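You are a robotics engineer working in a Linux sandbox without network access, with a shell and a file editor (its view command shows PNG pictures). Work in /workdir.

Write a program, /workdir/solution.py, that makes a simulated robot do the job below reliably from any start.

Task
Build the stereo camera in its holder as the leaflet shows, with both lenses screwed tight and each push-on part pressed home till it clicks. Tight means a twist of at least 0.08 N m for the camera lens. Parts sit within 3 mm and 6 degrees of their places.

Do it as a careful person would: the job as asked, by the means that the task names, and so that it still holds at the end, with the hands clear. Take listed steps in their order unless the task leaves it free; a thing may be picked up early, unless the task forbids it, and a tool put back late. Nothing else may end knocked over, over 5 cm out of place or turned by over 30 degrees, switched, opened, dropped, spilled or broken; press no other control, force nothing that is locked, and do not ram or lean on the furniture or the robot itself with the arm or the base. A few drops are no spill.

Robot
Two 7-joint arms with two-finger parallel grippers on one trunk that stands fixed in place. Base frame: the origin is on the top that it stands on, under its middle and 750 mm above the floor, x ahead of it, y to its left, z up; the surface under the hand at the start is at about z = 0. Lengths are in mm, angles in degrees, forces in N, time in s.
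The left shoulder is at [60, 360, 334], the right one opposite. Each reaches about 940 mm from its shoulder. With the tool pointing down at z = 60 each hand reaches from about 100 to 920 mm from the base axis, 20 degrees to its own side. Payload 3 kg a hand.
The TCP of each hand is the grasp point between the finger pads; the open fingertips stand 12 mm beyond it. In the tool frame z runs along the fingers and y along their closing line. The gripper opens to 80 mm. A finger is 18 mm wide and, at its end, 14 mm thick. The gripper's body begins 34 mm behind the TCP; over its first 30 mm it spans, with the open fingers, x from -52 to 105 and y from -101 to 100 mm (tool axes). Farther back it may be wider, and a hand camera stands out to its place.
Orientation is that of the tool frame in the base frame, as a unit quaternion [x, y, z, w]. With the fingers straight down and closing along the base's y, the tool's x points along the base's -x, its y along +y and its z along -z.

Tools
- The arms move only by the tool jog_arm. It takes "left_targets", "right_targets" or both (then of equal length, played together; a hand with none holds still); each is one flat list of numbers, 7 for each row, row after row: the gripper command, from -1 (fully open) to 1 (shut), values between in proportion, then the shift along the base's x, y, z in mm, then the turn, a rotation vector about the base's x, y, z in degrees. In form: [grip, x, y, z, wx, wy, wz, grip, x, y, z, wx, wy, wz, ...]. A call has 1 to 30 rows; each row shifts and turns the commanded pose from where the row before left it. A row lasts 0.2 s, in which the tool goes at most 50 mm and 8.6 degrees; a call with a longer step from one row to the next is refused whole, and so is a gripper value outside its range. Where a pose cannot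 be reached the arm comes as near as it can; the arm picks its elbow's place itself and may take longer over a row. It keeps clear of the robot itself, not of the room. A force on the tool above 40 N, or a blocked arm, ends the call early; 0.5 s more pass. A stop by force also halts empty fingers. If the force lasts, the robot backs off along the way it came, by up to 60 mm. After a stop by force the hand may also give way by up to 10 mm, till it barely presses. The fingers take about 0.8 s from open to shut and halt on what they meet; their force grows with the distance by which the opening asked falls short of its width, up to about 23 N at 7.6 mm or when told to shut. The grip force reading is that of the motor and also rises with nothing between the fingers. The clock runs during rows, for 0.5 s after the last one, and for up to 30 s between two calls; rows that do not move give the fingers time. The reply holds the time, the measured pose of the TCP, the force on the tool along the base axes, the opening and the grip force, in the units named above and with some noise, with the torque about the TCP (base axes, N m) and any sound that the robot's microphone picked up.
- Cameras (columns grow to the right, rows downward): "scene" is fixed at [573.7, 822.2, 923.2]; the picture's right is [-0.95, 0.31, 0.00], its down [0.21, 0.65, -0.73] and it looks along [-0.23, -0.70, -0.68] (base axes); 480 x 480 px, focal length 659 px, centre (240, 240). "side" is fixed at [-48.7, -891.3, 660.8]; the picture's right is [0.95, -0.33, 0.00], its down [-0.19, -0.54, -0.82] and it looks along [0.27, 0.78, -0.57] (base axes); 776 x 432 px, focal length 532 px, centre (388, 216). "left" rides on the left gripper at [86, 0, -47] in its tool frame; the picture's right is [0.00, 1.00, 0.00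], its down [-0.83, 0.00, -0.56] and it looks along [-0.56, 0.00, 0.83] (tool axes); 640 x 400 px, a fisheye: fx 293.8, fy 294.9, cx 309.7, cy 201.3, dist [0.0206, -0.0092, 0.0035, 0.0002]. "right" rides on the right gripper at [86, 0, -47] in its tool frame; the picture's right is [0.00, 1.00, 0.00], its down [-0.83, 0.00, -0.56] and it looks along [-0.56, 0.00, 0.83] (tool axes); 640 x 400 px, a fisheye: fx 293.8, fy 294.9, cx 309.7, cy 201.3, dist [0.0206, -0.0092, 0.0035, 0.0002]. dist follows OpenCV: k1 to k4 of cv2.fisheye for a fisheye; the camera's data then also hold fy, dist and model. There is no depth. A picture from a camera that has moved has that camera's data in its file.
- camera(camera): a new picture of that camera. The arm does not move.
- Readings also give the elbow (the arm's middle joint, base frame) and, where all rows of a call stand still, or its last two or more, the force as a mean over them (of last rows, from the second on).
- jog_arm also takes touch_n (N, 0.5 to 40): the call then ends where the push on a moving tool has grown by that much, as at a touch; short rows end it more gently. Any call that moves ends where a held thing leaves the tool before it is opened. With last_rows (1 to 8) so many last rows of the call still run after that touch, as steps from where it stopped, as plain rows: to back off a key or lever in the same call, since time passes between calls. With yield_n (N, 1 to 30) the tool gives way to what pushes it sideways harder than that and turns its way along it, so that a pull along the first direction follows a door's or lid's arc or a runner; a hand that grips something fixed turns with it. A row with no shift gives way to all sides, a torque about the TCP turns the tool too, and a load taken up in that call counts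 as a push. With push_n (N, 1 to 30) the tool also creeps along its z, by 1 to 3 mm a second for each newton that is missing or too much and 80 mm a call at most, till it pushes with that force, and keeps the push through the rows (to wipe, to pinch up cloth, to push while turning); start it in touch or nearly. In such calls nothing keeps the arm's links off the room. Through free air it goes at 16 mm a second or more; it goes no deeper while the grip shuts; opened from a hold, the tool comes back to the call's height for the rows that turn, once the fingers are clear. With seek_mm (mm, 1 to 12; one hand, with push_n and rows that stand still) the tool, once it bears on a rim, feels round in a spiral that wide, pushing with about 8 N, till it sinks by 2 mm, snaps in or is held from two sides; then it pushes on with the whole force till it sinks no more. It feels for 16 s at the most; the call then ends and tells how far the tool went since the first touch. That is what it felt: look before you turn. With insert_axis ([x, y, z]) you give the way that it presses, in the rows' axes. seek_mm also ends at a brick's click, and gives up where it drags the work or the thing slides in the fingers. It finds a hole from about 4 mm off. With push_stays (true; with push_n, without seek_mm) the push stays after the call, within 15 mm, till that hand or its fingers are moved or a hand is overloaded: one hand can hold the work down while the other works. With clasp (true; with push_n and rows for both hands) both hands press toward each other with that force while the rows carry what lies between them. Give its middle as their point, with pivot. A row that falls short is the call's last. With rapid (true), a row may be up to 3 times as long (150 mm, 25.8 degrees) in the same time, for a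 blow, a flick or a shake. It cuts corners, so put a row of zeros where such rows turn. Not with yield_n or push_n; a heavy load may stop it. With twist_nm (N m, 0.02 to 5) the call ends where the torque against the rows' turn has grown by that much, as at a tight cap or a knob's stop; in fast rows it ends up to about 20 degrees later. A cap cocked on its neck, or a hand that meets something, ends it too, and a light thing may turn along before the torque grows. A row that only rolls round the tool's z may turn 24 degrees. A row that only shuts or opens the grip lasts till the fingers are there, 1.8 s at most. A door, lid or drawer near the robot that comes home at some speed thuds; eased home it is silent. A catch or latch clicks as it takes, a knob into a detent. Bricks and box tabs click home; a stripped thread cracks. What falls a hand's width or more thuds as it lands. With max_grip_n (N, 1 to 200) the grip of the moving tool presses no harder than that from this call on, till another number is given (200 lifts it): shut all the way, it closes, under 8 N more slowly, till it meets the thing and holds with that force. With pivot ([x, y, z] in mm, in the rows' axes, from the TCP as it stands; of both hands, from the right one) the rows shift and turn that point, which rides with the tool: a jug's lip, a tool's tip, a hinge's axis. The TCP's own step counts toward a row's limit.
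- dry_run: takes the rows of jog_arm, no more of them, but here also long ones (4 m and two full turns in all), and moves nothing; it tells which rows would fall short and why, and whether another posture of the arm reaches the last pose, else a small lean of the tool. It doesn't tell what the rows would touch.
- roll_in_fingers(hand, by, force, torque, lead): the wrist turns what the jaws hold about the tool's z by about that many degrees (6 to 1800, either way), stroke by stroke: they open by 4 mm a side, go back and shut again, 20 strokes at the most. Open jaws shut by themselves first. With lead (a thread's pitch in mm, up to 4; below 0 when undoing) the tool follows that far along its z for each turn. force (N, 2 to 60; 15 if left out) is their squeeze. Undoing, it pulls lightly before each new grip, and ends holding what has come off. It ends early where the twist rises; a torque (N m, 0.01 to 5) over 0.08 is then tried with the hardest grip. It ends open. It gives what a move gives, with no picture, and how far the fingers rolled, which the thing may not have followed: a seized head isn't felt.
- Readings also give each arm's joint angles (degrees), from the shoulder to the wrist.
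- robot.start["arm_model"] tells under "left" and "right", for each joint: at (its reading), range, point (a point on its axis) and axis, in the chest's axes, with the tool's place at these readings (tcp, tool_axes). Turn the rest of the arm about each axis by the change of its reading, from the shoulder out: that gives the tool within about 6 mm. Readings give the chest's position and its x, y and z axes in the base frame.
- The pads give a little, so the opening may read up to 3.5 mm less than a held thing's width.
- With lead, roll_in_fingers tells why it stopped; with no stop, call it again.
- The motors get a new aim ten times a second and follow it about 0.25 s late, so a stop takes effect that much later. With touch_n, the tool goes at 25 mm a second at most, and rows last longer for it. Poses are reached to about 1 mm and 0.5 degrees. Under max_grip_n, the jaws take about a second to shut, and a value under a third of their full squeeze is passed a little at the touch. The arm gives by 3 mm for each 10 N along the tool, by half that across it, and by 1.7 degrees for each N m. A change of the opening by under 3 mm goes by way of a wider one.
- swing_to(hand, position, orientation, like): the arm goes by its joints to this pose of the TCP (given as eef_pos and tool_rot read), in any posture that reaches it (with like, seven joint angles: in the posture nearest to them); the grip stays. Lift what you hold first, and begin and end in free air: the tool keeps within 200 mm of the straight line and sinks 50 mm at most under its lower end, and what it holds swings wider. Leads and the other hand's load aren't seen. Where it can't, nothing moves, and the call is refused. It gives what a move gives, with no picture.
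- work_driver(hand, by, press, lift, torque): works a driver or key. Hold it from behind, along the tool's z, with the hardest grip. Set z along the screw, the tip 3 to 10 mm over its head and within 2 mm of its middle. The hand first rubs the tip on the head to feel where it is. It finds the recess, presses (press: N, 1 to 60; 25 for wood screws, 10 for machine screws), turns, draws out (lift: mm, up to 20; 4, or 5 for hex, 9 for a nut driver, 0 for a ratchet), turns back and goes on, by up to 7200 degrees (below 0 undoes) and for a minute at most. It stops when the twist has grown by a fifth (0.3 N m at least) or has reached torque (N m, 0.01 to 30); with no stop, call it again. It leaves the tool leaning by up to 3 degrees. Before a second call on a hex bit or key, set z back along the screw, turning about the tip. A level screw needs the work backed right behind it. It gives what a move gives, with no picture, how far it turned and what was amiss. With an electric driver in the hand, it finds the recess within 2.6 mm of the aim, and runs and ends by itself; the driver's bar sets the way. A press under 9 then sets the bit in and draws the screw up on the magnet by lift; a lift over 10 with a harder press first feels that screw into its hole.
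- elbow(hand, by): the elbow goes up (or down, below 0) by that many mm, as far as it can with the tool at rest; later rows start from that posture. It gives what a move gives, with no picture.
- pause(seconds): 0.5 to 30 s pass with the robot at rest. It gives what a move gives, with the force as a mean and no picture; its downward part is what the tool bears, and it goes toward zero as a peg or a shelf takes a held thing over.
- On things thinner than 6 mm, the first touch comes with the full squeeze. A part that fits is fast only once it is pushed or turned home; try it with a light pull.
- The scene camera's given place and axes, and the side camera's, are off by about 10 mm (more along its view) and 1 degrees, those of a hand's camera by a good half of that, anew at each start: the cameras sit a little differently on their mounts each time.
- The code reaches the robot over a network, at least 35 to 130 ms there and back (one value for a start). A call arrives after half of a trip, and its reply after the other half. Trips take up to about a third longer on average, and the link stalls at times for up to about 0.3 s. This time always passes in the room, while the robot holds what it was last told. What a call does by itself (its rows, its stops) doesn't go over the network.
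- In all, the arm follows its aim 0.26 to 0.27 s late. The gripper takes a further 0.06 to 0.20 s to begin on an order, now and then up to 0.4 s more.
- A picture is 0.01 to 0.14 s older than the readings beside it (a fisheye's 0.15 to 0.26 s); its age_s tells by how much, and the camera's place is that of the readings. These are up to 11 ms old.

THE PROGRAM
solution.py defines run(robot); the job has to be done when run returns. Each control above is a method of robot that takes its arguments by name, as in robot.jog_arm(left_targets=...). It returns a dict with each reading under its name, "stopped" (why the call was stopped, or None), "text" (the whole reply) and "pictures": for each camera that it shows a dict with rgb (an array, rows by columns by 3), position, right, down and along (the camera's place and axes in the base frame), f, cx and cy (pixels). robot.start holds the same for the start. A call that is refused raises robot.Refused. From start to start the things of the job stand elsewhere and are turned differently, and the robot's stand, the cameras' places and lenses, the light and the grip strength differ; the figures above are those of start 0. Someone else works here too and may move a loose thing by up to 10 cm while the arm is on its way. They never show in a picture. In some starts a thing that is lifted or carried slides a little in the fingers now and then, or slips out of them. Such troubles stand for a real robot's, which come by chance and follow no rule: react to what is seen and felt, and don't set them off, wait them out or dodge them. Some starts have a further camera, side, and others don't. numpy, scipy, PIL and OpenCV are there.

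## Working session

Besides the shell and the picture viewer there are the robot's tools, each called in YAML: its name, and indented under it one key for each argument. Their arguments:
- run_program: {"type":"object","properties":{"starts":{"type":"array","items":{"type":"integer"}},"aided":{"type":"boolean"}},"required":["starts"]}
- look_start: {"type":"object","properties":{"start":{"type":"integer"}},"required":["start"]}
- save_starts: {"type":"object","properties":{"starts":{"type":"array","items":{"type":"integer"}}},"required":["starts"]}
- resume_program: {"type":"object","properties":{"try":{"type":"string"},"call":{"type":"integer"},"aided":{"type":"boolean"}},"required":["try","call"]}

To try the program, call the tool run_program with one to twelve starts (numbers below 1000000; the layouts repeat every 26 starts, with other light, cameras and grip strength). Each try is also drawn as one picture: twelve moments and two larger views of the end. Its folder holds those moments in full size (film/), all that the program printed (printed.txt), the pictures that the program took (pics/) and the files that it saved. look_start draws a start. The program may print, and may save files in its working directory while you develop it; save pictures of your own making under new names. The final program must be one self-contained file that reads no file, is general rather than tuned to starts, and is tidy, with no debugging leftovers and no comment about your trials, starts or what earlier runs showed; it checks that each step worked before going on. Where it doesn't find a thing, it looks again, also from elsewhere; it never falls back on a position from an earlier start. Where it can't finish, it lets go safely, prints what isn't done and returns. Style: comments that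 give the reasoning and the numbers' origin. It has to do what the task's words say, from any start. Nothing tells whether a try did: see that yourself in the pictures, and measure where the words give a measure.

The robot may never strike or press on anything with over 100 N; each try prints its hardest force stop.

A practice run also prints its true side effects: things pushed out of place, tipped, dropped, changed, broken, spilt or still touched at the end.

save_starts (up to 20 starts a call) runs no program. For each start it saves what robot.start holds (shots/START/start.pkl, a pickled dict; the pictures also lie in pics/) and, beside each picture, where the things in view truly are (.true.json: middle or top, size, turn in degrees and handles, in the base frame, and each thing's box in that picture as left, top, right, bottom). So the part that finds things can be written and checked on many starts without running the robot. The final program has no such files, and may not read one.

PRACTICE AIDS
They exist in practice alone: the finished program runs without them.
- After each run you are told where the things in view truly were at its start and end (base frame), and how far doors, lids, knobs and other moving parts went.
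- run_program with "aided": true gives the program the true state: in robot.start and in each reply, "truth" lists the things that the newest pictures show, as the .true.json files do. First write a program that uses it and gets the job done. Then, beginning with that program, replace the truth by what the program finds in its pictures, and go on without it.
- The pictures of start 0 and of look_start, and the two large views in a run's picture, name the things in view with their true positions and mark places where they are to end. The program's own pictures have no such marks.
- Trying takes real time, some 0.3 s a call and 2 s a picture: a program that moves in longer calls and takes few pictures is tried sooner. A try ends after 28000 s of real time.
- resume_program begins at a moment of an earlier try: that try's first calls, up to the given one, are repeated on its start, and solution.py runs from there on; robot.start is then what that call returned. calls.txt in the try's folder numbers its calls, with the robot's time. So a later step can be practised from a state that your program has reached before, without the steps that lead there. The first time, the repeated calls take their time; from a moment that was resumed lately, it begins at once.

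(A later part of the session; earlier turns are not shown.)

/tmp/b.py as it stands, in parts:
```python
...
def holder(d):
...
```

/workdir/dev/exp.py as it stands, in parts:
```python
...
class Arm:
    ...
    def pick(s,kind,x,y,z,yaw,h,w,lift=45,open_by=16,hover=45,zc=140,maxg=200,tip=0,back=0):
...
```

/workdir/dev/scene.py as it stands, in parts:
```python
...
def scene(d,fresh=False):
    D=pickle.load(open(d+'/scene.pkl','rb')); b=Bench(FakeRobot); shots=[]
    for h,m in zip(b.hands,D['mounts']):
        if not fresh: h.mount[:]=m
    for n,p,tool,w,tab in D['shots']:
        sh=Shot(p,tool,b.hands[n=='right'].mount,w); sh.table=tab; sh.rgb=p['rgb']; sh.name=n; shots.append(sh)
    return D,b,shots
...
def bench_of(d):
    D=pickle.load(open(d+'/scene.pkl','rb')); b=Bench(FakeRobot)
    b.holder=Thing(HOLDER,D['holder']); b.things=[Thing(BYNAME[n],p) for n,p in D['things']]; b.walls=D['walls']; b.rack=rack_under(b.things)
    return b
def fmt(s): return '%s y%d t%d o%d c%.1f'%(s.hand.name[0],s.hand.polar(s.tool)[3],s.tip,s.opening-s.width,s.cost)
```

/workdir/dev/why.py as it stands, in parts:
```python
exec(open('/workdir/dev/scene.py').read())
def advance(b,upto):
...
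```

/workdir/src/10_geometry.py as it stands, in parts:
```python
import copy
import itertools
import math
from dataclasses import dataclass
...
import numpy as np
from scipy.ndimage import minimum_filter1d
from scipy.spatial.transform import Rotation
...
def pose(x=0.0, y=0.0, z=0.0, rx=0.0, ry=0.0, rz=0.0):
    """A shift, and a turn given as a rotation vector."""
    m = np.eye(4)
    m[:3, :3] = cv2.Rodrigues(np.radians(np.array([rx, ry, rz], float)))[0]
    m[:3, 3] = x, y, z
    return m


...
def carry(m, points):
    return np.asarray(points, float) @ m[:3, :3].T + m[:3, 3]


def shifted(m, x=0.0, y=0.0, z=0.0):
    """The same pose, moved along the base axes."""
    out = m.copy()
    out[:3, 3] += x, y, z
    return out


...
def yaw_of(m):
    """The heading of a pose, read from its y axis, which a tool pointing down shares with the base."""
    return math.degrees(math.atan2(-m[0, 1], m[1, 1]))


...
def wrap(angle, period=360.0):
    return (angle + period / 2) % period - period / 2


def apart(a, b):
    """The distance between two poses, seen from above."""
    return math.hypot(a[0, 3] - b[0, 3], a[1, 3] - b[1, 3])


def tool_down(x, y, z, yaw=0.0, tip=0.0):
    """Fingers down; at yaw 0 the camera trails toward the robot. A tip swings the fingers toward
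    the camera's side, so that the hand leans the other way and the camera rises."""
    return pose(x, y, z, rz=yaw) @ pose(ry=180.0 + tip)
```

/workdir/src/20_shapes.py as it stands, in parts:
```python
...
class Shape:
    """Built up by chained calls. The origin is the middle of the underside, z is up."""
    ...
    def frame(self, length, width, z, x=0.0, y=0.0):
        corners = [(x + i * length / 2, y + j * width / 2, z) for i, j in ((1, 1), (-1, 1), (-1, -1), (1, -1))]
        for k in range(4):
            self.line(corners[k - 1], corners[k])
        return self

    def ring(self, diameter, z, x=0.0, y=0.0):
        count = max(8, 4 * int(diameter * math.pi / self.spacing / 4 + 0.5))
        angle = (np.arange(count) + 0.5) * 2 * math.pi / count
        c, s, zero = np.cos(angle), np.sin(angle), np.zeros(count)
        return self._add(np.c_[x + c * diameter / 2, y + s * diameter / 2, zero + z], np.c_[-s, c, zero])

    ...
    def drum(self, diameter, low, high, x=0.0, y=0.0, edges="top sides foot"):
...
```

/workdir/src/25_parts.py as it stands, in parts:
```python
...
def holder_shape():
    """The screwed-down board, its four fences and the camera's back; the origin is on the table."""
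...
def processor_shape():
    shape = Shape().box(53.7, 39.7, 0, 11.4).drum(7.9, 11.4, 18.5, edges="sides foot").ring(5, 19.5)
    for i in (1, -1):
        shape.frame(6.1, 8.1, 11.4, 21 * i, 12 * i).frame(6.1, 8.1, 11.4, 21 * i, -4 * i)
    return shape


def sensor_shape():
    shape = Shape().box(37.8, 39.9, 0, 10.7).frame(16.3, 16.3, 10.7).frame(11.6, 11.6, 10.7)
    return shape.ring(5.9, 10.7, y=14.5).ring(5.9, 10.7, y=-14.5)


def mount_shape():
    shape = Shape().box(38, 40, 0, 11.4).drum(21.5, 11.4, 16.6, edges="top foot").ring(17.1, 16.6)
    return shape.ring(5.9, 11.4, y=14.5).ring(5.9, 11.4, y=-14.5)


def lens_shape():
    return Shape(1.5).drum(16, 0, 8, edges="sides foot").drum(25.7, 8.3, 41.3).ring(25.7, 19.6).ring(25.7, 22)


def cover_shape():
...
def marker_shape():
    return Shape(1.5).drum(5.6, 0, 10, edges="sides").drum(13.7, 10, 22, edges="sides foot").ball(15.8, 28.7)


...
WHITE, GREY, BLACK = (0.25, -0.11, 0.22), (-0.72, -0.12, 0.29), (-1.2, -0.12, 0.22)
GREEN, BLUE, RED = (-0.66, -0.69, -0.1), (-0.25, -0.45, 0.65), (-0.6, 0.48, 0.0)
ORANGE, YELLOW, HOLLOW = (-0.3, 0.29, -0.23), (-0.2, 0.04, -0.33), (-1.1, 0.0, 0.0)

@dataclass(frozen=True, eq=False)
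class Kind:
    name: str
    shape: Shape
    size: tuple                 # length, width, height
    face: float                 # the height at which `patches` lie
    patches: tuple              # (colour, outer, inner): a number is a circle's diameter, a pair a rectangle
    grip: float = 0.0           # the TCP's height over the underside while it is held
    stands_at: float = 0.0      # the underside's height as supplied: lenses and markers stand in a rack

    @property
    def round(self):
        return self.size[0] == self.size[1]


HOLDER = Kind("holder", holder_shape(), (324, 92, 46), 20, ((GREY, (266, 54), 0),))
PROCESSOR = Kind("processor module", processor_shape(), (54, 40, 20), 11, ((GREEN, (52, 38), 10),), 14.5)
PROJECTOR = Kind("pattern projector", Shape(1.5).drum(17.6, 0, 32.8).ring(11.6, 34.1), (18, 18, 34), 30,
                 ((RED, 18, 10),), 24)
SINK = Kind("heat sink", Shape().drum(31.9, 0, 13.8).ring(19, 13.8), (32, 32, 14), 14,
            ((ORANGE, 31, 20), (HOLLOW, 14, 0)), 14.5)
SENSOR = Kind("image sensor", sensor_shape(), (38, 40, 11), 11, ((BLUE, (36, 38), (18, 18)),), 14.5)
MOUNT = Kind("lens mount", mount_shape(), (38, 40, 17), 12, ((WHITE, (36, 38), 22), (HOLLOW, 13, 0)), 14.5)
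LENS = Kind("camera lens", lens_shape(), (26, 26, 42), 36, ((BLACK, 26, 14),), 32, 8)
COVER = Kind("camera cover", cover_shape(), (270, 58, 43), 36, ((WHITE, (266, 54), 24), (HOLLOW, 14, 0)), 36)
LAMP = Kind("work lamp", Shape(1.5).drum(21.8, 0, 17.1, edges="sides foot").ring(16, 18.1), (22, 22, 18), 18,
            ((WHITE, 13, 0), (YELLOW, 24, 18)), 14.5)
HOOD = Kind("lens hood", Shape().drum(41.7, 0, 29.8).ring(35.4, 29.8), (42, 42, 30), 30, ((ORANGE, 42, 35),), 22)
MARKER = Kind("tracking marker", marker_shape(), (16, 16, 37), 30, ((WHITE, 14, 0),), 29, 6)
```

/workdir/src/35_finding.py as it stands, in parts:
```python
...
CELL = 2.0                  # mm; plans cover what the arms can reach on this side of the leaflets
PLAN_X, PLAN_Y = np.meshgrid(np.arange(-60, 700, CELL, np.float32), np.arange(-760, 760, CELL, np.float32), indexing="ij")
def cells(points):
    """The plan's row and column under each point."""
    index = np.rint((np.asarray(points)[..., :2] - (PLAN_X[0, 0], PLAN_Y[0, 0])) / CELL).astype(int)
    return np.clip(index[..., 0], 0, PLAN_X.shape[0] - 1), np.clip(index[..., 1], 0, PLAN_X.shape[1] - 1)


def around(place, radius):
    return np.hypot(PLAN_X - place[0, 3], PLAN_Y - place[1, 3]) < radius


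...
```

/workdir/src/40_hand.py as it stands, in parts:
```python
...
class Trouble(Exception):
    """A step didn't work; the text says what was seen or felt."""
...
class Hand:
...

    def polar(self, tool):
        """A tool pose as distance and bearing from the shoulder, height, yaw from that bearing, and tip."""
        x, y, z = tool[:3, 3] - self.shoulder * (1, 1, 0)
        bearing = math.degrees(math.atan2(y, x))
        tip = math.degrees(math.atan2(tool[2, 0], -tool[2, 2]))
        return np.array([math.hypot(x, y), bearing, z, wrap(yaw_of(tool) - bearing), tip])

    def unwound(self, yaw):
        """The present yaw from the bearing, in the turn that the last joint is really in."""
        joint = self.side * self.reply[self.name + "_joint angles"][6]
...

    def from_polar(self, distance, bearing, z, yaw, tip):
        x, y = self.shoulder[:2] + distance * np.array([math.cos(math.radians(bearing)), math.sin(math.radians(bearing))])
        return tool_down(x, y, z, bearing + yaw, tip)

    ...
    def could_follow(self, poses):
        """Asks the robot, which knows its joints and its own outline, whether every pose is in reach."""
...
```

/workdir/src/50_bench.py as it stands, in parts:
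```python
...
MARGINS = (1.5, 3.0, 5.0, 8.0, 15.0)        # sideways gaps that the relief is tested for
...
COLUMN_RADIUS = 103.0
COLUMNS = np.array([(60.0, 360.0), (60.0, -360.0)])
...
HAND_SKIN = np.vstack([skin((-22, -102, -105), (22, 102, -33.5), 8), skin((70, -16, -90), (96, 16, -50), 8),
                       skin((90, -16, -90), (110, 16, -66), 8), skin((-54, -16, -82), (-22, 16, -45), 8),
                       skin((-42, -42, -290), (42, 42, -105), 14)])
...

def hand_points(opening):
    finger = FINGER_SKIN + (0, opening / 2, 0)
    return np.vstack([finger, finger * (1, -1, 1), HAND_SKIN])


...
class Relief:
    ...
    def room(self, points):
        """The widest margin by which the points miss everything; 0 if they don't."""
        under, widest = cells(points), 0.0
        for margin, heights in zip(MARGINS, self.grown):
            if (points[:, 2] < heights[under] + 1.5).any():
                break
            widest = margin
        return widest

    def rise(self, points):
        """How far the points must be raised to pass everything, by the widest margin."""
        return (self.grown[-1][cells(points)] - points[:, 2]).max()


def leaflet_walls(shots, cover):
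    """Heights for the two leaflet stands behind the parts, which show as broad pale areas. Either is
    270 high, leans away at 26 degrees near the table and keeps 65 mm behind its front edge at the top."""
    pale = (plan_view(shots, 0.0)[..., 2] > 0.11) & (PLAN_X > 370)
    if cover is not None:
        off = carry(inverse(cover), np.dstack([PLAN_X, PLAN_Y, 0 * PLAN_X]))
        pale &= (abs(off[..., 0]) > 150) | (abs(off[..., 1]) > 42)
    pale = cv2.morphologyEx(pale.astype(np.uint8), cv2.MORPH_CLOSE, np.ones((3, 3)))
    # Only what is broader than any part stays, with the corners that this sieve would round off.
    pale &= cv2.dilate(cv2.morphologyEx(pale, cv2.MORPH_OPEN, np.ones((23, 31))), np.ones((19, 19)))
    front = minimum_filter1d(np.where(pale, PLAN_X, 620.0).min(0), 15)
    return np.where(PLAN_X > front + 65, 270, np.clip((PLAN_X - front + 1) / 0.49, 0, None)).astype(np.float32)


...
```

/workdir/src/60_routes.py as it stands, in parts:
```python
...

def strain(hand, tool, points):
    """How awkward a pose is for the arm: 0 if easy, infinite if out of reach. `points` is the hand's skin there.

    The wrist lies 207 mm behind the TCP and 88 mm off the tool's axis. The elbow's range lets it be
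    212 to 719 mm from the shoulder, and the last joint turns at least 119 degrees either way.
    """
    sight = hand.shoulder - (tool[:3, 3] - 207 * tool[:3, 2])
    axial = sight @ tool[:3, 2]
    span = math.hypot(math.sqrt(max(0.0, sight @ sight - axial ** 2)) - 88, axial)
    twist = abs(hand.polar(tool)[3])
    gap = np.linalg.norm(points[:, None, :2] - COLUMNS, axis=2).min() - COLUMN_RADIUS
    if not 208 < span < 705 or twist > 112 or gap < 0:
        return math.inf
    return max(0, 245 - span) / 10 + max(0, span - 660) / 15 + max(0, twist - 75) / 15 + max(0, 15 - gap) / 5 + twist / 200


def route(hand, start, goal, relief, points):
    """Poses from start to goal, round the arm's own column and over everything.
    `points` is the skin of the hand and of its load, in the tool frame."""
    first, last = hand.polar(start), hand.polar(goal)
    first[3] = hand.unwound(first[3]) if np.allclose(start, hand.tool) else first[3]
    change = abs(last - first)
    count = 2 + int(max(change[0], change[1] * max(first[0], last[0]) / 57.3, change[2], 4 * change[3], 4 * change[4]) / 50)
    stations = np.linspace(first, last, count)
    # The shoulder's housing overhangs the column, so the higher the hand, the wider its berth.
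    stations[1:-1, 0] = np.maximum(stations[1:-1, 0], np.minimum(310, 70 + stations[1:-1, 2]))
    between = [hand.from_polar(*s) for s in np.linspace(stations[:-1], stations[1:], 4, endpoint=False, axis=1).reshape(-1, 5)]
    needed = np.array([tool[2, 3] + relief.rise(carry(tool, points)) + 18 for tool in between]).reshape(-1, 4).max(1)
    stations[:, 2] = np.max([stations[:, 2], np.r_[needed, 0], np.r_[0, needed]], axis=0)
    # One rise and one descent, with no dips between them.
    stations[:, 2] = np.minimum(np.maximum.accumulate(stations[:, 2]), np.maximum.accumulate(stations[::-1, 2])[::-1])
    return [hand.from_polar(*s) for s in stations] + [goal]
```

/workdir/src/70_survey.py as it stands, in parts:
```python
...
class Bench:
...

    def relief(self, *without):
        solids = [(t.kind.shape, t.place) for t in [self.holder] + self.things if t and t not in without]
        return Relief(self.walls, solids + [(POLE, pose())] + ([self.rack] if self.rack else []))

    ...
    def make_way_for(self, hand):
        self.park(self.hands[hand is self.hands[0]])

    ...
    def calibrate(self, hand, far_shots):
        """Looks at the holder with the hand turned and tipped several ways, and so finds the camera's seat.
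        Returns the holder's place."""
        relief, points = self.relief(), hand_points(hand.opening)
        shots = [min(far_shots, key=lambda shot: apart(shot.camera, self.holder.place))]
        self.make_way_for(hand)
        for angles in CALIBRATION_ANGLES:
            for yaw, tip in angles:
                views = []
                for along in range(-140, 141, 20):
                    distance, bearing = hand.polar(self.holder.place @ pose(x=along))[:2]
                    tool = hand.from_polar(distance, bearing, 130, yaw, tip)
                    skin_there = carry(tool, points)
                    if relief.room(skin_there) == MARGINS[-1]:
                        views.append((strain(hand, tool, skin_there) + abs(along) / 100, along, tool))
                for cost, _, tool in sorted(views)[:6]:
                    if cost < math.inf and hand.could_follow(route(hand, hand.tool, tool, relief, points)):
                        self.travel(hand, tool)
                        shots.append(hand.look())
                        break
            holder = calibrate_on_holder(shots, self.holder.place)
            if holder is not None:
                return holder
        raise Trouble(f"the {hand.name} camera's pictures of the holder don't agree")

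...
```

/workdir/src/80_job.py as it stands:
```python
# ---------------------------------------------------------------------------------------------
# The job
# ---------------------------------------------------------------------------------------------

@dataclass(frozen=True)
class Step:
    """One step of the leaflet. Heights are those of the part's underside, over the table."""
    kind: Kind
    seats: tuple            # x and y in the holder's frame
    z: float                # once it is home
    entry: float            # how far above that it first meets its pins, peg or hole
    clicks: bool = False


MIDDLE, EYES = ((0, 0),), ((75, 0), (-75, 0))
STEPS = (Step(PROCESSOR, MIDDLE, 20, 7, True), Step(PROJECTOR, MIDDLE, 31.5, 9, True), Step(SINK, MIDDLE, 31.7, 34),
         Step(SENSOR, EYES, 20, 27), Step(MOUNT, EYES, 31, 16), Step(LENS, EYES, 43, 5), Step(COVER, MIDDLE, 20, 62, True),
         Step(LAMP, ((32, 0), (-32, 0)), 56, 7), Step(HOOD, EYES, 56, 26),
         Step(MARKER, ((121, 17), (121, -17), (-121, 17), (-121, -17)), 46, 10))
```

```bash
cd /workdir && python - <<'EOF'
p='src/25_parts.py'; s=open(p).read()
a=s.index("@dataclass(frozen=True, eq=False)\nclass Kind")
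s=s[:a]+'''@dataclass(frozen=True, eq=False)
class Kind:
    name: str
    shape: Shape
    size: tuple                 # length, width, height
    face: float                 # the height at which `patches` lie
    patches: tuple              # (colour, outer, inner): a number is a circle's diameter, a pair a rectangle
    grip: float = 0.0           # the TCP's usual height over the underside while it is held
    shallow: float = 0.0        # the fingertips reach down at least to this height
    stands_at: float = 0.0      # the underside's height as supplied: lenses and markers stand in a rack

    @property
    def round(self):
        return self.size[0] == self.size[1]


HOLDER = Kind("holder", holder_shape(), (324, 92, 46), 20, ((GREY, (266, 54), 0),))
PROCESSOR = Kind("processor module", processor_shape(), (54, 40, 20), 11, ((GREEN, (52, 38), 10),), 14.5, 6.5)
PROJECTOR = Kind("pattern projector", Shape(1.5).drum(17.6, 0, 32.8).ring(11.6, 34.1), (18, 18, 34), 30,
                 ((RED, 18, 10),), 24, 20)
SINK = Kind("heat sink", Shape().drum(31.9, 0, 13.8).ring(19, 13.8), (32, 32, 14), 14,
            ((ORANGE, 31, 20), (HOLLOW, 14, 0)), 14.5, 8)
SENSOR = Kind("image sensor", sensor_shape(), (38, 40, 11), 11, ((BLUE, (36, 38), (18, 18)),), 14.5, 5.5)
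MOUNT = Kind("lens mount", mount_shape(), (38, 40, 17), 12, ((WHITE, (36, 38), 22), (HOLLOW, 13, 0)), 14.5, 6.5)
LENS = Kind("camera lens", lens_shape(), (26, 26, 42), 36, ((BLACK, 26, 14),), 32, 28, 8)
COVER = Kind("camera cover", cover_shape(), (270, 58, 43), 36, ((WHITE, (266, 54), 24), (HOLLOW, 14, 0)), 36, 29)
LAMP = Kind("work lamp", Shape(1.5).drum(21.8, 0, 17.1, edges="sides foot").ring(16, 18.1), (22, 22, 18), 18,
            ((WHITE, 13, 0), (YELLOW, 24, 18)), 14.5, 9.5)
HOOD = Kind("lens hood", Shape().drum(41.7, 0, 29.8).ring(35.4, 29.8), (42, 42, 30), 30, ((ORANGE, 42, 35),), 22, 19)
MARKER = Kind("tracking marker", marker_shape(), (16, 16, 37), 30, ((WHITE, 14, 0),), 29, 21, 6)


@dataclass(frozen=True)
class Step:
    """One step of the leaflet. Heights are those of the part's underside, over the table."""
    kind: Kind
    seats: tuple                # x and y in the holder's frame
    z: float                    # once it is home
    entry: float                # how far above that it first meets its pins, peg or hole
    clicks: bool = False


MIDDLE, EYES = ((0, 0),), ((75, 0), (-75, 0))
STEPS = (Step(PROCESSOR, MIDDLE, 20, 7, True), Step(PROJECTOR, MIDDLE, 31.5, 9, True), Step(SINK, MIDDLE, 31.7, 34),
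         Step(SENSOR, EYES, 20, 27), Step(MOUNT, EYES, 31, 16), Step(LENS, EYES, 43, 5), Step(COVER, MIDDLE, 20, 62, True),
         Step(LAMP, ((32, 0), (-32, 0)), 56, 7), Step(HOOD, EYES, 56, 26),
         Step(MARKER, ((121, 17), (121, -17), (-121, 17), (-121, -17)), 46, 10))
STEP_OF = {step.kind: step for step in STEPS}
'''
open(p,'w').write(s)
p='src/50_bench.py'; s=open(p).read()
s=s.replace('''    front = minimum_filter1d(np.where(pale, PLAN_X, 620.0).min(0), 15)
''','''    # Dark print leaves gaps in the front edge; those under 120 mm are bridged.
    front = minimum_filter1d(grey_opening(np.where(pale, PLAN_X, 620.0).min(0), 60), 7)
''')
open(p,'w').write(s)
p='src/10_geometry.py'; s=open(p).read()
s=s.replace("import minimum_filter1d","import grey_opening, minimum_filter1d").replace("import copy\n","import copy\nimport functools\n")
open(p,'w').write(s)
p='src/60_routes.py'; s=open(p).read()
s=s.replace('''    if not 208 < span < 705 or twist > 112 or gap < 0:
        return math.inf
    return max(0, 245 - span) / 10 + max(0, span - 660) / 15 + max(0, twist - 75) / 15 + max(0, 15 - gap) / 5 + twist / 200''','''    if not 205 < span < 710 or twist > 112 or gap < -6:
        return math.inf
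    return (max(0, 245 - span) / 10 + max(0, span - 660) / 15 + max(0, twist - 75) / 15 + twist / 200
            + max(0, 15 - gap) / 5 + max(0, -gap))''')
open(p,'w').write(s)
p='src/70_survey.py'; s=open(p).read()
s=s.replace('''    def relief(self, *without):
        solids = [(t.kind.shape, t.place) for t in [self.holder] + self.things if t and t not in without]
''','''    def seats(self, step):
        return [self.holder.place @ pose(x, y, step.z) for x, y in step.seats]

    def loose(self, *kinds):
        return [t for t in self.things if not t.seated and (t.kind in kinds or not kinds)]

    def relief(self, *without, finished=False):
        """The relief without these things; `finished` adds the camera as it will be."""
        solids = [(t.kind.shape, t.place) for t in [self.holder] + self.things if t and t not in without]
        solids += [(step.kind.shape, seat) for step in STEPS[:-1] if finished for seat in self.seats(step)]
''')
open(p,'w').write(s)
EOF
rm src/80_job.py
cat > src/75_plan.py <<'EOF'
# ---------------------------------------------------------------------------------------------
# Choosing a hand and a grasp for each part
# ---------------------------------------------------------------------------------------------

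TIPS = (0, 15, -15, 30, -30, 40, 48, 55)    # a tipped hand reaches places near a column; beyond these it meets the table
HOVER = 45.0                # a part is looked at from this far above its grasp
PICK_GAPS, RELEASE_GAPS = (16, 8), (10, 6)  # by how much the fingers are wider than the part; the wider if there is room
ROOM_COST = dict(zip(MARGINS, (5.0, 2.0, 0.8, 0.3, 0.0)))
EASY, AWKWARD = 3.0, 12.0   # costs of a leg: below the first nothing better is sought, above the second a detour is
DETOUR = 5.0                # the cost of putting a part down on its way


@dataclass(frozen=True, eq=False)
class Grasp:
    cost: float
    tool: np.ndarray        # the tool's pose in the part's frame
    width: float            # of the part, between the fingers
    hold: tuple             # grasps with the same hold differ only by a turn of a round part


@functools.cache
def grasps(kind):
    found, half = [], np.divide(kind.size, 2)
    shifts = (0, 20, -20, 40, -40) if kind is COVER else (0, 4, -4) if kind is MARKER else (0, 8, -8)
    for tip, shift, yaw in itertools.product(TIPS, shifts, range(-180, 180, 15 if kind.round else 90)):
        # A finger's lowest corner is 12 beyond the TCP and 9 to its side; it stays 2.5 above the part's underside.
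        corner = 12 * math.cos(math.radians(tip)) + 9 * math.sin(math.radians(abs(tip)))
        usual, width = max(kind.grip, 2.5 + corner), kind.size[yaw % 180 == 0]
        for height in (usual, kind.shallow + corner):
            tool = pose(rz=0 if kind.round else yaw) @ tool_down(shift, 0, height, 0, tip)
            if width < 60 and not (abs(carry(shifted(tool, z=-half[2]), HAND_SKIN)) < half + 2).all(1).any():
                cost = (tip / 30) ** 2 + 1.5 * abs(shift) / shifts[1] + (height > usual)
                found.append(Grasp(cost, pose(rz=yaw if kind.round else 0) @ tool, width, (tip, shift, height, kind.round or yaw)))
    return found


@dataclass(eq=False)
class Stance:
    """A way for one hand to stand around a part that rests at `place`."""
    cost: float
    hand: Hand
    place: np.ndarray
    grasp: Grasp
    opening: float
    reachable: bool = None

    @property
    def tool(self):
        return self.place @ self.grasp.tool


def stances(hands, relief, choice, place, gaps, hover=HOVER):
    """Those grasps that have room and are within reach, both at the part and `hover` above it; cheapest first."""
    found = []
    for grasp, gap in itertools.product(choice, gaps):
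        tool = place @ grasp.tool
        points = carry(tool, hand_points(grasp.width + gap))
        room = relief.room(points)
        for hand in hands if room else ():
            cost = max(strain(hand, tool, points), strain(hand, shifted(tool, z=hover), points))
            if cost < math.inf:
                cost += grasp.cost + ROOM_COST[room] + (gaps[0] - gap) / 8
                found.append(Stance(cost, hand, place, grasp, grasp.width + gap))
    return sorted(found, key=lambda stance: stance.cost)


def legs(picks, puts):
    """(cost, pick, put) for each way to carry a part without a new grasp, cheapest first."""
    by_hold = {}
    for put in puts:
        by_hold.setdefault((put.hand, put.grasp.hold), []).append(put)
    return sorted(((pick.cost + put.cost, pick, put) for pick in picks
                   for put in by_hold.get((pick.hand, pick.grasp.hold), ())), key=lambda leg: leg[0])


def spare_places(kind, relief, keep_clear, count=12):
    """Places on the bare table, in easy reach of both arms if there are such, where a part can wait."""
    clear = cv2.distanceTransform((relief.grown[0] == 0).astype(np.uint8), cv2.DIST_L2, 5) * CELL - kind.size[1] / 2
    score = np.where((clear > 12) & (PLAN_X > 90) & (abs(PLAN_Y) < 380), np.minimum(clear, 50), -np.inf)
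    for x, y in COLUMNS:
        distance = np.hypot(PLAN_X - x, PLAN_Y - y)
        score -= np.where(distance < 150, np.inf, np.maximum(0, 320 - distance) / 4 + np.maximum(0, distance - 680) / 4)
    for place in keep_clear:
        score[around(place, 170)] = -np.inf
    places = []
    while len(places) < count and score.max() > -np.inf:
        at = np.unravel_index(score.argmax(), score.shape)
        places.append(pose(PLAN_X[at], PLAN_Y[at]))
        score[around(places[-1], 55)] = -np.inf
    return places


class Planner:
    """A plan is (cost, pick, put) or, by way of a spare place, (cost, pick, put, pick, put)."""
    NO_PLAN = (math.inf,)

    def __init__(self, bench):
        self.bench = bench

    def picks(self, thing, choice, *without, finished=False):
        relief = self.bench.relief(thing, *without, finished=finished)
        return stances(self.bench.hands, relief, choice, thing.place, PICK_GAPS)

    def puts(self, kind, choice, seat):
        return stances(self.bench.hands, self.bench.relief(), choice, seat, RELEASE_GAPS, STEP_OF[kind].entry + 15)

    def reachable(self, stance):
        """My own model of the arm is rough near its limits, so the robot has the last word."""
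        if stance.reachable is None:
            hand = stance.hand
            self.bench.make_way_for(hand)
            way = route(hand, hand.tool, shifted(stance.tool, z=HOVER), self.bench.relief(), hand_points(stance.opening))
            stance.reachable = hand.could_follow(way + [stance.tool])
        return stance.reachable

    def first_reachable(self, plans):
        return next((plan for plan in plans if all(self.reachable(stance) for stance in plan[1:])), self.NO_PLAN)

    def best_holds(self, found, count=5):
        """The cheapest reachable stances, one for each hold."""
        best = {}
        for stance in found[:150]:
            if len(best) < count and (stance.hand, stance.grasp.hold) not in best and self.reachable(stance):
                best[stance.hand, stance.grasp.hold] = stance
        return list(best.values())

    def detour(self, thing, picks, puts, keep_clear=(), finished=False):
        kind, relief, plans = thing.kind, self.bench.relief(thing, finished=finished), []
        picks, puts = self.best_holds(picks), self.best_holds(puts)
        holds = {stance.grasp.hold for stance in picks + puts}
        choice = [grasp for grasp in grasps(kind) if grasp.hold in holds]
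        for spot in spare_places(kind, relief, keep_clear) if picks and puts else ():
            for turn in (0,) if kind.round else (0, 30, -30, 60, -60):
                place = spot @ pose(rz=yaw_of(puts[0].place) + turn)
                if relief.room(carry(shifted(place, z=2), kind.shape.points)) >= MARGINS[3]:
                    there = stances(self.bench.hands, relief, choice, place, PICK_GAPS[:1])
                    plans += [(a[0] + b[0] + DETOUR, *a[1:], *b[1:]) for a in legs(picks, there)[:8] for b in legs(there, puts)[:8]]
        return self.first_reachable(sorted(plans, key=lambda plan: plan[0]))

    def aside(self, thing, keep_clear=()):
        """A plan that takes a part to a spare place, from where it can be fitted when its turn comes."""
        kind = thing.kind
        puts = self.puts(kind, grasps(kind), self.bench.seats(STEP_OF[kind])[0])
        return self.detour(thing, self.picks(thing, grasps(kind)), puts, keep_clear, finished=True)

    def unblock(self, thing):
        """A loose neighbour that leaves no room for the hand at this part, and the plan that takes it away."""
        near = sorted((t for t in self.bench.loose() if t is not thing and not t.kind.stands_at
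                       and apart(t.place, thing.place) < 150 + t.kind.size[0] / 2), key=lambda t: apart(t.place, thing.place))
        for group in [group for count in (1, 2, 3) for group in itertools.combinations(near[:4], count)]:
            if self.best_holds(self.picks(thing, grasps(thing.kind), *group), 1):
                for blocker in group:
                    plan = self.aside(blocker, [thing.place])
                    if plan is not self.NO_PLAN:
                        return blocker, plan
        return thing, self.NO_PLAN

    def shut_in_later(self, thing):
        """Whether the camera, once it has grown, will leave no room to take this part."""
        return not self.best_holds(self.picks(thing, grasps(thing.kind), *self.bench.loose(), finished=True), 1)

    def next_move(self, kind, seats):
        """The part that is to move next, so that one of these seats gets filled, and its plan."""
        for choice in ([grasp for grasp in grasps(kind) if grasp.cost <= 1], grasps(kind)):
            # The hardest seat first, while its neighbours are still empty.
            puts = max((self.puts(kind, choice, seat) for seat in seats), key=lambda found: found[0].cost if found else math.inf)
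            picks = {thing: self.picks(thing, choice) for thing in self.bench.loose(kind)}
            plan = self.first_reachable(legs([pick for found in picks.values() for pick in found], puts))
            if plan[0] < EASY:
                break
        # A marker can't stand on its stem, and a lens stands none too well on its thread.
        if plan[0] > (math.inf if kind is MARKER else 1000 if kind is LENS else AWKWARD):
            plan = min([plan] + [self.detour(thing, found, puts) for thing, found in picks.items()], key=lambda p: p[0])
        if plan is not self.NO_PLAN:
            return next(thing for thing in picks if thing.place is plan[1].place), plan
        for thing, found in picks.items():
            if not self.best_holds(found, 1):
                blocker, plan = self.unblock(thing)
                if plan is not self.NO_PLAN:
                    return blocker, plan
        raise Trouble(f"no hand can bring the {kind.name} to its seat")
EOF
python - <<'EOF'
p='/workdir/dev/scene.py'; s=open(p).read()
s=s[:s.index("def fmt")]+'''def fmt(s): return '%s y%d t%d s%d h%d o%d c%.1f'%(s.hand.name[0],s.hand.polar(s.tool)[3],*s.grasp.hold[:3],s.opening-s.grasp.width,s.cost)
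'''
open(p,'w').write(s)
p='/workdir/src/50_bench.py'; s=open(p).read()
s=s.replace("def hand_points(opening):","@functools.cache\ndef hand_points(opening):")
open(p,'w').write(s)
EOF
cat > dev/vplan.py <<'EOF'
exec(open('/workdir/dev/scene.py').read())
import time
def reach(self,s):
    pts=carry(s.tool,hand_points(s.opening)); return np.linalg.norm(pts[:,None,:2]-COLUMNS,axis=2).min()>=103
Planner.reachable=reach
for d in sys.argv[1:]:
    b=bench_of(d); P=Planner(b); out=[]; t0=time.time(); nrel=0
    def show(tag,thing,plan): out.append(tag+'%s%s: '%(thing.kind.name.split()[-1],thing.place[:2,3].round())+' > '.join(map(fmt,plan[1:]))+' via %s'%plan[2].place[:2,3].round())
    for st in STEPS:
        if st.kind is LENS:
            for t in b.loose(LAMP,HOOD):
                while P.shut_in_later(t):
                    th,plan=t,P.aside(t)
                    if plan is P.NO_PLAN: th,plan=P.unblock(t)
                    if plan is P.NO_PLAN: out.append('!! shut in %s'%t.place[:2,3].round()); break
                    show('EARLY ',th,plan); th.place=plan[2].place; nrel+=1
        seats=b.seats(st)
        while seats:
            try: thing,plan=P.next_move(st.kind,seats)
            except Trouble as e:
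                things=b.loose(st.kind); out.append('!!%s %s'%(e,[t.place[:2,3].round() for t in things])); thing=things[0]; thing.place=seats.pop(); thing.seated=True; continue
            nrel+=len(plan)>3
            if plan[0]-5*(len(plan)>3)>7 or thing.kind is not st.kind: show('',thing,plan)
            thing.place=plan[2].place; thing.seated=len(plan)==3; seats=[s for s in seats if s is not thing.place]
    print(d[-7:],b.holder.place[:2,3].round(),'%.0fs'%(time.time()-t0),'relays',nrel); [print('    ',o) for o in out]; sys.stdout.flush()
EOF
export OMP_NUM_THREADS=1 OPENBLAS_NUM_THREADS=1; (timeout 550 python dev/vplan.py runs/025_start{79,82,83,89} > /tmp/a.txt 2>&1 &  timeout 550 python dev/vplan.py runs/025_start{90,91,92,93} > /tmp/b.txt 2>&1; wait); cat /tmp/a.txt /tmp/b.txt
```

```text
start79 [250. 190.] 70s relays 1
     !!no hand can bring the processor module to its seat [array([181., 400.])]
start82 [ 200. -160.] 161s relays 1
     lamp[  91. -466.]: r y-1 t55 s8 h23 o16 c8.9 > r y-102 t55 s8 h23 o10 c11.0 via [ 200. -128.]
     hood[ 236. -391.]: r y-5 t40 s0 h22 o16 c1.8 > r y-1 t40 s0 h22 o16 c1.8 > l y-22 t0 s0 h22 o16 c0.1 > l y-28 t0 s0 h22 o10 c0.4 via [288.  60.]
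     lamp[ 156. -433.]: r y20 t55 s8 h23 o16 c8.9 > r y-5 t55 s8 h23 o10 c6.2 via [ 200. -192.]
     marker[ 323. -465.]: l y-17 t-30 s0 h35 o16 c5.2 > l y-28 t-30 s0 h35 o10 c2.9 via [ 217. -281.]
     marker[ 313. -572.]: r y-50 t40 s0 h35 o16 c3.0 > r y-2 t40 s0 h35 o6 c14.4 via [ 183. -281.]
start83 [ 250. -110.] 105s relays 1
     EARLY lamp[ 134. -260.]: l y-22 t-30 s-8 h17 o16 c5.4 > l y-7 t-30 s-8 h17 o16 c2.5 > l y-7 t0 s0 h14 o16 c0.0 > l y-20 t0 s0 h14 o10 c0.1 via [446. 200.]
start89 [ 250. -110.] 85s relays 0
     lamp[ 164. -424.]: r y1 t55 s8 h23 o16 c6.2 > r y-99 t55 s8 h23 o10 c8.3 via [250. -78.]
     marker[ 436. -446.]: r y-107 t30 s0 h29 o16 c5.7 > r y-61 t30 s0 h29 o6 c5.7 via [ 267. -231.]
start90 [250. 190.] 86s relays 1
     !!no hand can bring the processor module to its seat [array([176., 406.])]
     lamp[81. 49.]: r y79 t-30 s-8 h17 o16 c5.2 > r y48 t-30 s-8 h17 o10 c3.5 via [250. 222.]
start91 [ 200. -160.] 134s relays 1
     cover[ 297. -103.]: l y-28 t0 s0 h36 o16 c0.1 > l y-28 t0 s0 h36 o16 c0.4 > l y-28 t0 s0 h36 o16 c0.4 > l y-15 t0 s0 h36 o10 c0.1 via [ 326. -126.]
     lamp[  84. -482.]: r y4 t55 s0 h23 o16 c6.1 > r y9 t55 s0 h23 o10 c5.2 via [ 200. -192.]
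     marker[ 341. -582.]: r y-51 t48 s4 h29 o16 c4.3 > r y-55 t48 s4 h29 o10 c6.6 via [ 217. -281.]
     !!no hand can bring the tracking marker to its seat [array([ 348., -548.]), array([ 357., -512.]), array([ 365., -477.])]
     !!no hand can bring the tracking marker to its seat [array([ 357., -512.]), array([ 365., -477.])]
     !!no hand can bring the tracking marker to its seat [array([ 365., -477.])]
start92 [250. -10.] 53s relays 0
     lamp[ 164. -288.]: l y-54 t-30 s-8 h17 o16 c4.8 > l y-45 t-30 s-8 h17 o10 c3.5 via [250.  22.]
start93 [ 250. -110.] 100s relays 1
     module[91. 38.]: l y-82 t-30 s0 h17 o16 c3.9 > l y-78 t-30 s0 h17 o16 c2.1 > r y-5 t15 s0 h16 o16 c0.3 > r y-52 t15 s0 h16 o10 c0.8 via [296. 148.]
     lamp[ 215. -421.]: r y21 t40 s0 h24 o16 c4.2 > r y40 t40 s0 h24 o10 c3.0 via [ 250. -142.]
     lamp[ 150. -243.]: l y-38 t-15 s0 h23 o16 c8.8 > l y-8 t-15 s0 h23 o10 c1.3 via [250. -78.]
     marker[ 418. -442.]: r y-92 t30 s0 h29 o16 c3.4 > r y-62 t30 s0 h29 o6 c5.8 via [ 267. -231.]
```

```bash
cd /workdir && for d in runs/025_*; do echo $d $(grep REAL $d/spy.txt | cut -c1-9) $(stat -c %y $d/spy.txt | cut -c12-19) $(stat -c %w $d/spy.txt | cut -c12-19); done; nproc
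```

```text
runs/025_start79 REAL 309. 01:32:55 01:27:45
runs/025_start81 REAL 321. 01:32:36 01:27:14
runs/025_start82 REAL 322. 01:32:13 01:26:50
runs/025_start83 REAL 326. 01:32:41 01:27:14
runs/025_start84 REAL 324. 01:32:15 01:26:50
runs/025_start85 REAL 368. 01:33:52 01:27:43
runs/025_start86 REAL 328. 01:32:20 01:26:51
runs/025_start89 REAL 327. 01:32:18 01:26:51
runs/025_start90 REAL 325. 01:32:42 01:27:17
runs/025_start91 REAL 390. 01:33:45 01:27:15
runs/025_start92 REAL 307. 01:32:50 01:27:43
runs/025_start93 REAL 307. 01:32:52 01:27:45
2
```

```bash
cd /workdir && python - <<'EOF'
p='src/60_routes.py'; s=open(p).read()
a=s.index("def strain("); b=s.index("def route(")
s=s[:a]+'''def strain(hand, tool):
    """How awkward a pose is for the arm: 0 if easy, infinite if out of reach.

    The wrist lies 207 mm behind the TCP and 88 mm off the tool's axis. The elbow's range lets it be
    212 to 719 mm from the shoulder. The last joint turns from -209 to 119 degrees.
    """
    sight = hand.shoulder - (tool[:3, 3] - 207 * tool[:3, 2])
    axial = sight @ tool[:3, 2]
    span = math.hypot(math.sqrt(max(0.0, sight @ sight - axial ** 2)) - 88, axial)
    twist = hand.side * hand.polar(tool)[3]
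    if not (205 < span < 710 and -200 < twist < 112):
        return math.inf
    return max(0, 245 - span) / 10 + max(0, span - 660) / 15 + max(0, twist - 75, -165 - twist) / 15 + abs(twist) / 150


def crowding(points):
    """The like for a hand, given by the points of its skin, that comes near a column."""
    x, y = points[:, 0] - COLUMNS[0, 0], abs(points[:, 1]) - COLUMNS[0, 1]
    gap = math.sqrt((x * x + y * y).min()) - COLUMN_RADIUS
    return math.inf if gap < -6 else max(0, 15 - gap) / 5 + max(0, -gap)


def route(hand, start, goal, relief, points):
    """Poses from start to goal, round the arm's own column and over everything.
    `points` is the skin of the hand and of its load, in the tool frame."""
    corners = [hand.polar(start), hand.polar(goal)]
    # Near its column an arm can take few poses, so it turns and tips the hand farther out.
    if abs(corners[1] - corners[0])[[1, 3, 4]].max() > 12 or abs(corners[1][2] - corners[0][2]) > 100:
        corners[1:1] = [np.r_[max(corner[0], 300), corner[1:]] for corner in corners]
    stations = [corners[0]]
    for first, last in zip(corners, corners[1:]):
        change = abs(last - first) * (1, max(first[0], last[0]) / 57.3, 1, 4, 4)
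        stations += list(np.linspace(first, last, 1 + math.ceil(change.max() / 50))[1:])
    stations = np.array(stations + [corners[-1]] * (len(stations) == 1))
    between = [hand.from_polar(*s) for s in np.linspace(stations[:-1], stations[1:], 4, endpoint=False, axis=1).reshape(-1, 5)]
    needed = np.array([tool[2, 3] + relief.rise(carry(tool, points)) + 18 for tool in between]).reshape(-1, 4).max(1)
    stations[:, 2] = np.max([stations[:, 2], np.r_[needed, 0], np.r_[0, needed]], axis=0)
    # One rise and one descent, with no dips between them.
    stations[:, 2] = np.minimum(np.maximum.accumulate(stations[:, 2]), np.maximum.accumulate(stations[::-1, 2])[::-1])
    return [hand.from_polar(*s) for s in stations] + [goal]
'''
open(p,'w').write(s)

p='src/40_hand.py'; s=open(p).read()
a=s.index("    def polar(self"); b=s.index("    def from_polar(")
s=s[:a]+'''    def polar(self, tool):
        """A tool pose as distance and bearing from the shoulder, height, yaw from that bearing, and tip.
        The yaw is given within the last joint's range, whose middle is 45 degrees off."""
        x, y = tool[0, 3] - self.shoulder[0], tool[1, 3] - self.shoulder[1]
        bearing = math.degrees(math.atan2(y, x))
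        yaw = wrap(yaw_of(tool) - bearing + 45 * self.side) - 45 * self.side
        return np.array([math.hypot(x, y), bearing, tool[2, 3], yaw, math.degrees(math.atan2(tool[2, 0], -tool[2, 2]))])

'''+s[b:]
open(p,'w').write(s)

p='src/70_survey.py'; s=open(p).read()
s=s.replace("strain(hand, tool, skin_there) + abs","strain(hand, tool) + crowding(skin_there) + abs")
open(p,'w').write(s)

p='src/50_bench.py'; s=open(p).read()
s=s.replace('''        under, widest = cells(points), 0.0
        for margin, heights in zip(MARGINS, self.grown):
            if (points[:, 2] < heights[under] + 1.5).any():
                break
            widest = margin
        return widest
''','''        (rows, columns), z = cells(points), points[:, 2] - 1.5
        for margin, heights in zip(MARGINS[::-1], self.grown[::-1]):
            low = z < heights[rows, columns]
            if not low.any():
                return margin
            rows, columns, z = rows[low], columns[low], z[low]
        return 0.0
''')
open(p,'w').write(s)

p='src/35_finding.py'; s=open(p).read()
s=s.replace('''    index = np.rint((np.asarray(points)[..., :2] - (PLAN_X[0, 0], PLAN_Y[0, 0])) / CELL).astype(int)
    return np.clip(index[..., 0], 0, PLAN_X.shape[0] - 1), np.clip(index[..., 1], 0, PLAN_X.shape[1] - 1)
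''','''    return tuple(((points[..., k] - plan[0, 0]) / CELL + 0.5).astype(int).clip(0, plan.shape[k] - 1)
                 for k, plan in enumerate((PLAN_X, PLAN_Y)))
''')
open(p,'w').write(s)

p='src/75_plan.py'; s=open(p).read()
a=s.index("@dataclass(frozen=True, eq=False)\nclass Grasp"); b=s.index("@dataclass(eq=False)\nclass Stance")
s=s[:a]+'''@dataclass(frozen=True, eq=False)
class Grasp:
    cost: float
    tool: np.ndarray        # the tool's pose in the part's frame
    width: float            # of the part, between the fingers
    hold: tuple             # grasps with the same hold differ only by a turn of a round part
    askew: bool             # not square to the part's sides: good enough only to take it out of a corner


@functools.cache
def grasps(kind):
    found, half = [], np.divide(kind.size, 2)
    shifts = (0, 20, -20, 40, -40) if kind is COVER else (0, 4, -4) if kind is MARKER else (0, 8, -8)
    for tip, shift, yaw in itertools.product(TIPS, shifts, range(-180, 180, 90 if kind is COVER else 15)):
        skew = 0 if kind.round else abs(wrap(yaw, 90))
        width = kind.size[abs(wrap(yaw, 180)) < 45] / math.cos(math.radians(skew)) + 18 * math.tan(math.radians(skew))
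        # A finger's lowest corner is 12 beyond the TCP and 9 to its side; it stays 2.5 above the part's underside.
        corner = 12 * math.cos(math.radians(tip)) + 9 * math.sin(math.radians(abs(tip)))
        usual = max(kind.grip, 2.5 + corner)
        for height in (usual, kind.shallow + corner) if width < 64 and skew < 40 else ():
            tool = pose(rz=0 if kind.round else yaw) @ tool_down(shift, 0, height, 0, tip)
            if not (abs(carry(shifted(tool, z=-half[2]), HAND_SKIN)) < half + 2).all(1).any():
                cost = (tip / 30) ** 2 + 1.5 * abs(shift) / shifts[1] + 1.2 * (height > usual) + skew / 5
                found.append(Grasp(cost, pose(rz=yaw if kind.round else 0) @ tool, width,
                                   (tip, shift, height, kind.round or yaw), skew > 0))
    return found


'''+s[b:]
a=s.index("    found = []\n    for grasp, gap"); b=s.index("    return sorted(found, key=lambda stance")
s=s[:a]+'''    found = []
    for grasp in choice:
        tool = place @ grasp.tool
        strains = {hand: max(strain(hand, tool), strain(hand, shifted(tool, z=hover))) for hand in hands}
        for gap in gaps if min(strains.values()) < math.inf else ():
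            points = carry(tool, hand_points(grasp.width + gap))
            room = relief.room(points) if grasp.width + gap < 80 else 0
            if room:
                cost = grasp.cost + crowding(points) + ROOM_COST[room] + (gaps[0] - gap) / 8
                found += [Stance(cost + more, hand, place, grasp, grasp.width + gap)
                          for hand, more in strains.items() if cost + more < math.inf]
            if room >= MARGINS[2]:
                break
'''+s[b:]
s=s.replace('''        return stances(self.bench.hands, self.bench.relief(), choice, seat, RELEASE_GAPS, STEP_OF[kind].entry + 15)''','''        square = [grasp for grasp in choice if not grasp.askew]
        return stances(self.bench.hands, self.bench.relief(), square, seat, RELEASE_GAPS, STEP_OF[kind].entry + 15)''')
open(p,'w').write(s)
EOF
export OMP_NUM_THREADS=1 OPENBLAS_NUM_THREADS=1; (timeout 550 python dev/vplan.py runs/025_start{79,82,83,89} > /tmp/a.txt 2>&1 &  timeout 550 python dev/vplan.py runs/025_start{90,91,92,93} > /tmp/b.txt 2>&1; wait); cat /tmp/a.txt /tmp/b.txt
```

```text
start79 [250. 190.] 25s relays 3
     sensor[258. 432.]: l y-21 t30 s0 h17 o16 c1.8 > l y8 t30 s0 h17 o16 c1.1 > l y8 t15 s0 h16 o16 c0.3 > l y52 t15 s0 h16 o10 c0.9 via [ 280. -214.]
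     module[181. 400.]: l y19 t48 s8 h17 o16 c11.3 > l y-163 t48 s8 h17 o16 c8.4 > r y24 t0 s0 h14 o16 c0.5 > r y-71 t0 s0 h14 o10 c0.8 via [ 340. -158.]
start82 [ 200. -160.] 33s relays 1
     lamp[  91. -466.]: r y-1 t55 s8 h23 o16 c9.1 > r y-102 t55 s8 h23 o10 c11.4 via [ 200. -128.]
     hood[ 236. -391.]: l y-133 t0 s0 h22 o16 c3.0 > l y0 t0 s0 h22 o16 c0.0 > l y0 t0 s0 h22 o16 c0.0 > l y-28 t0 s0 h22 o10 c0.5 via [330.  96.]
     lamp[ 156. -433.]: r y20 t55 s8 h23 o16 c9.1 > r y-5 t55 s8 h23 o10 c6.4 via [ 200. -192.]
     marker[ 323. -465.]: l y-2 t-30 s0 h35 o16 c5.4 > l y-28 t-30 s0 h35 o10 c3.2 via [ 217. -281.]
     marker[ 313. -572.]: r y-50 t40 s0 h35 o16 c3.3 > r y-2 t40 s0 h35 o6 c14.7 via [ 183. -281.]
start83 [ 250. -110.] 23s relays 1
     EARLY lamp[ 134. -260.]: l y-22 t-30 s-8 h17 o16 c5.5 > l y-7 t-30 s-8 h17 o16 c2.6 > l y-7 t0 s0 h14 o16 c0.0 > l y-20 t0 s0 h14 o10 c0.1 via [446. 200.]
     marker[ 387. -521.]: r y-48 t30 s0 h29 o16 c1.3 > r y-62 t30 s0 h29 o6 c5.9 via [ 267. -231.]
start89 [ 250. -110.] 24s relays 0
     lamp[ 164. -424.]: r y1 t55 s8 h23 o16 c6.4 > r y-99 t55 s8 h23 o10 c8.7 via [250. -78.]
     marker[ 436. -446.]: r y-32 t-30 s0 h29 o16 c2.0 > r y118 t-30 s0 h29 o6 c6.2 via [ 267. -231.]
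start90 [250. 190.] 30s relays 4
     projector[188. 473.]: l y3 t40 s0 h24 o16 c2.2 > l y-51 t40 s0 h24 o16 c2.1 > r y-5 t0 s0 h24 o16 c0.0 > r y4 t0 s0 h24 o10 c0.0 via [212. -22.]
     sensor[271. 430.]: l y-26 t30 s0 h17 o16 c1.2 > l y8 t30 s0 h17 o16 c1.1 > l y8 t15 s0 h16 o16 c0.3 > l y52 t15 s0 h16 o10 c0.9 via [ 278. -194.]
     module[176. 406.]: l y-9 t48 s8 h17 o16 c15.9 > l y64 t48 s8 h17 o16 c7.8 > r y71 t0 s0 h14 o16 c0.7 > r y109 t0 s0 h14 o10 c1.0 via [126. -46.]
     lamp[81. 49.]: r y79 t-30 s-8 h17 o16 c5.0 > r y48 t-30 s-8 h17 o10 c3.6 via [250. 222.]
start91 [ 200. -160.] 30s relays 1
     mount[335.  72.]: l y-66 t15 s0 h16 o16 c5.7 > l y0 t15 s0 h16 o16 c3.3 > l y14 t0 s0 h14 o16 c0.3 > l y-17 t0 s0 h14 o10 c0.9 via [290. 136.]
     lamp[  84. -482.]: r y4 t55 s0 h23 o16 c6.3 > r y9 t55 s0 h23 o10 c5.4 via [ 200. -192.]
     marker[ 341. -582.]: r y-51 t48 s4 h29 o16 c4.4 > r y-55 t48 s4 h29 o10 c6.7 via [ 217. -281.]
     !!no hand can bring the tracking marker to its seat [array([ 348., -548.]), array([ 357., -512.]), array([ 365., -477.])]
     !!no hand can bring the tracking marker to its seat [array([ 357., -512.]), array([ 365., -477.])]
     !!no hand can bring the tracking marker to its seat [array([ 365., -477.])]
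start92 [250. -10.] 8s relays 0
     lamp[ 164. -288.]: l y-54 t-30 s-8 h17 o16 c4.9 > l y-45 t-30 s-8 h17 o10 c3.6 via [250.  22.]
start93 [ 250. -110.] 27s relays 1
     lamp[ 215. -421.]: r y21 t40 s0 h24 o16 c4.4 > r y40 t40 s0 h24 o10 c3.3 via [ 250. -142.]
     lamp[ 150. -243.]: l y-38 t-15 s0 h23 o16 c9.1 > l y-8 t-15 s0 h23 o10 c1.5 via [250. -78.]
     marker[ 442. -511.]: r y-23 t-30 s0 h29 o16 c1.5 > r y117 t-30 s0 h29 o6 c6.2 via [ 267. -231.]
```

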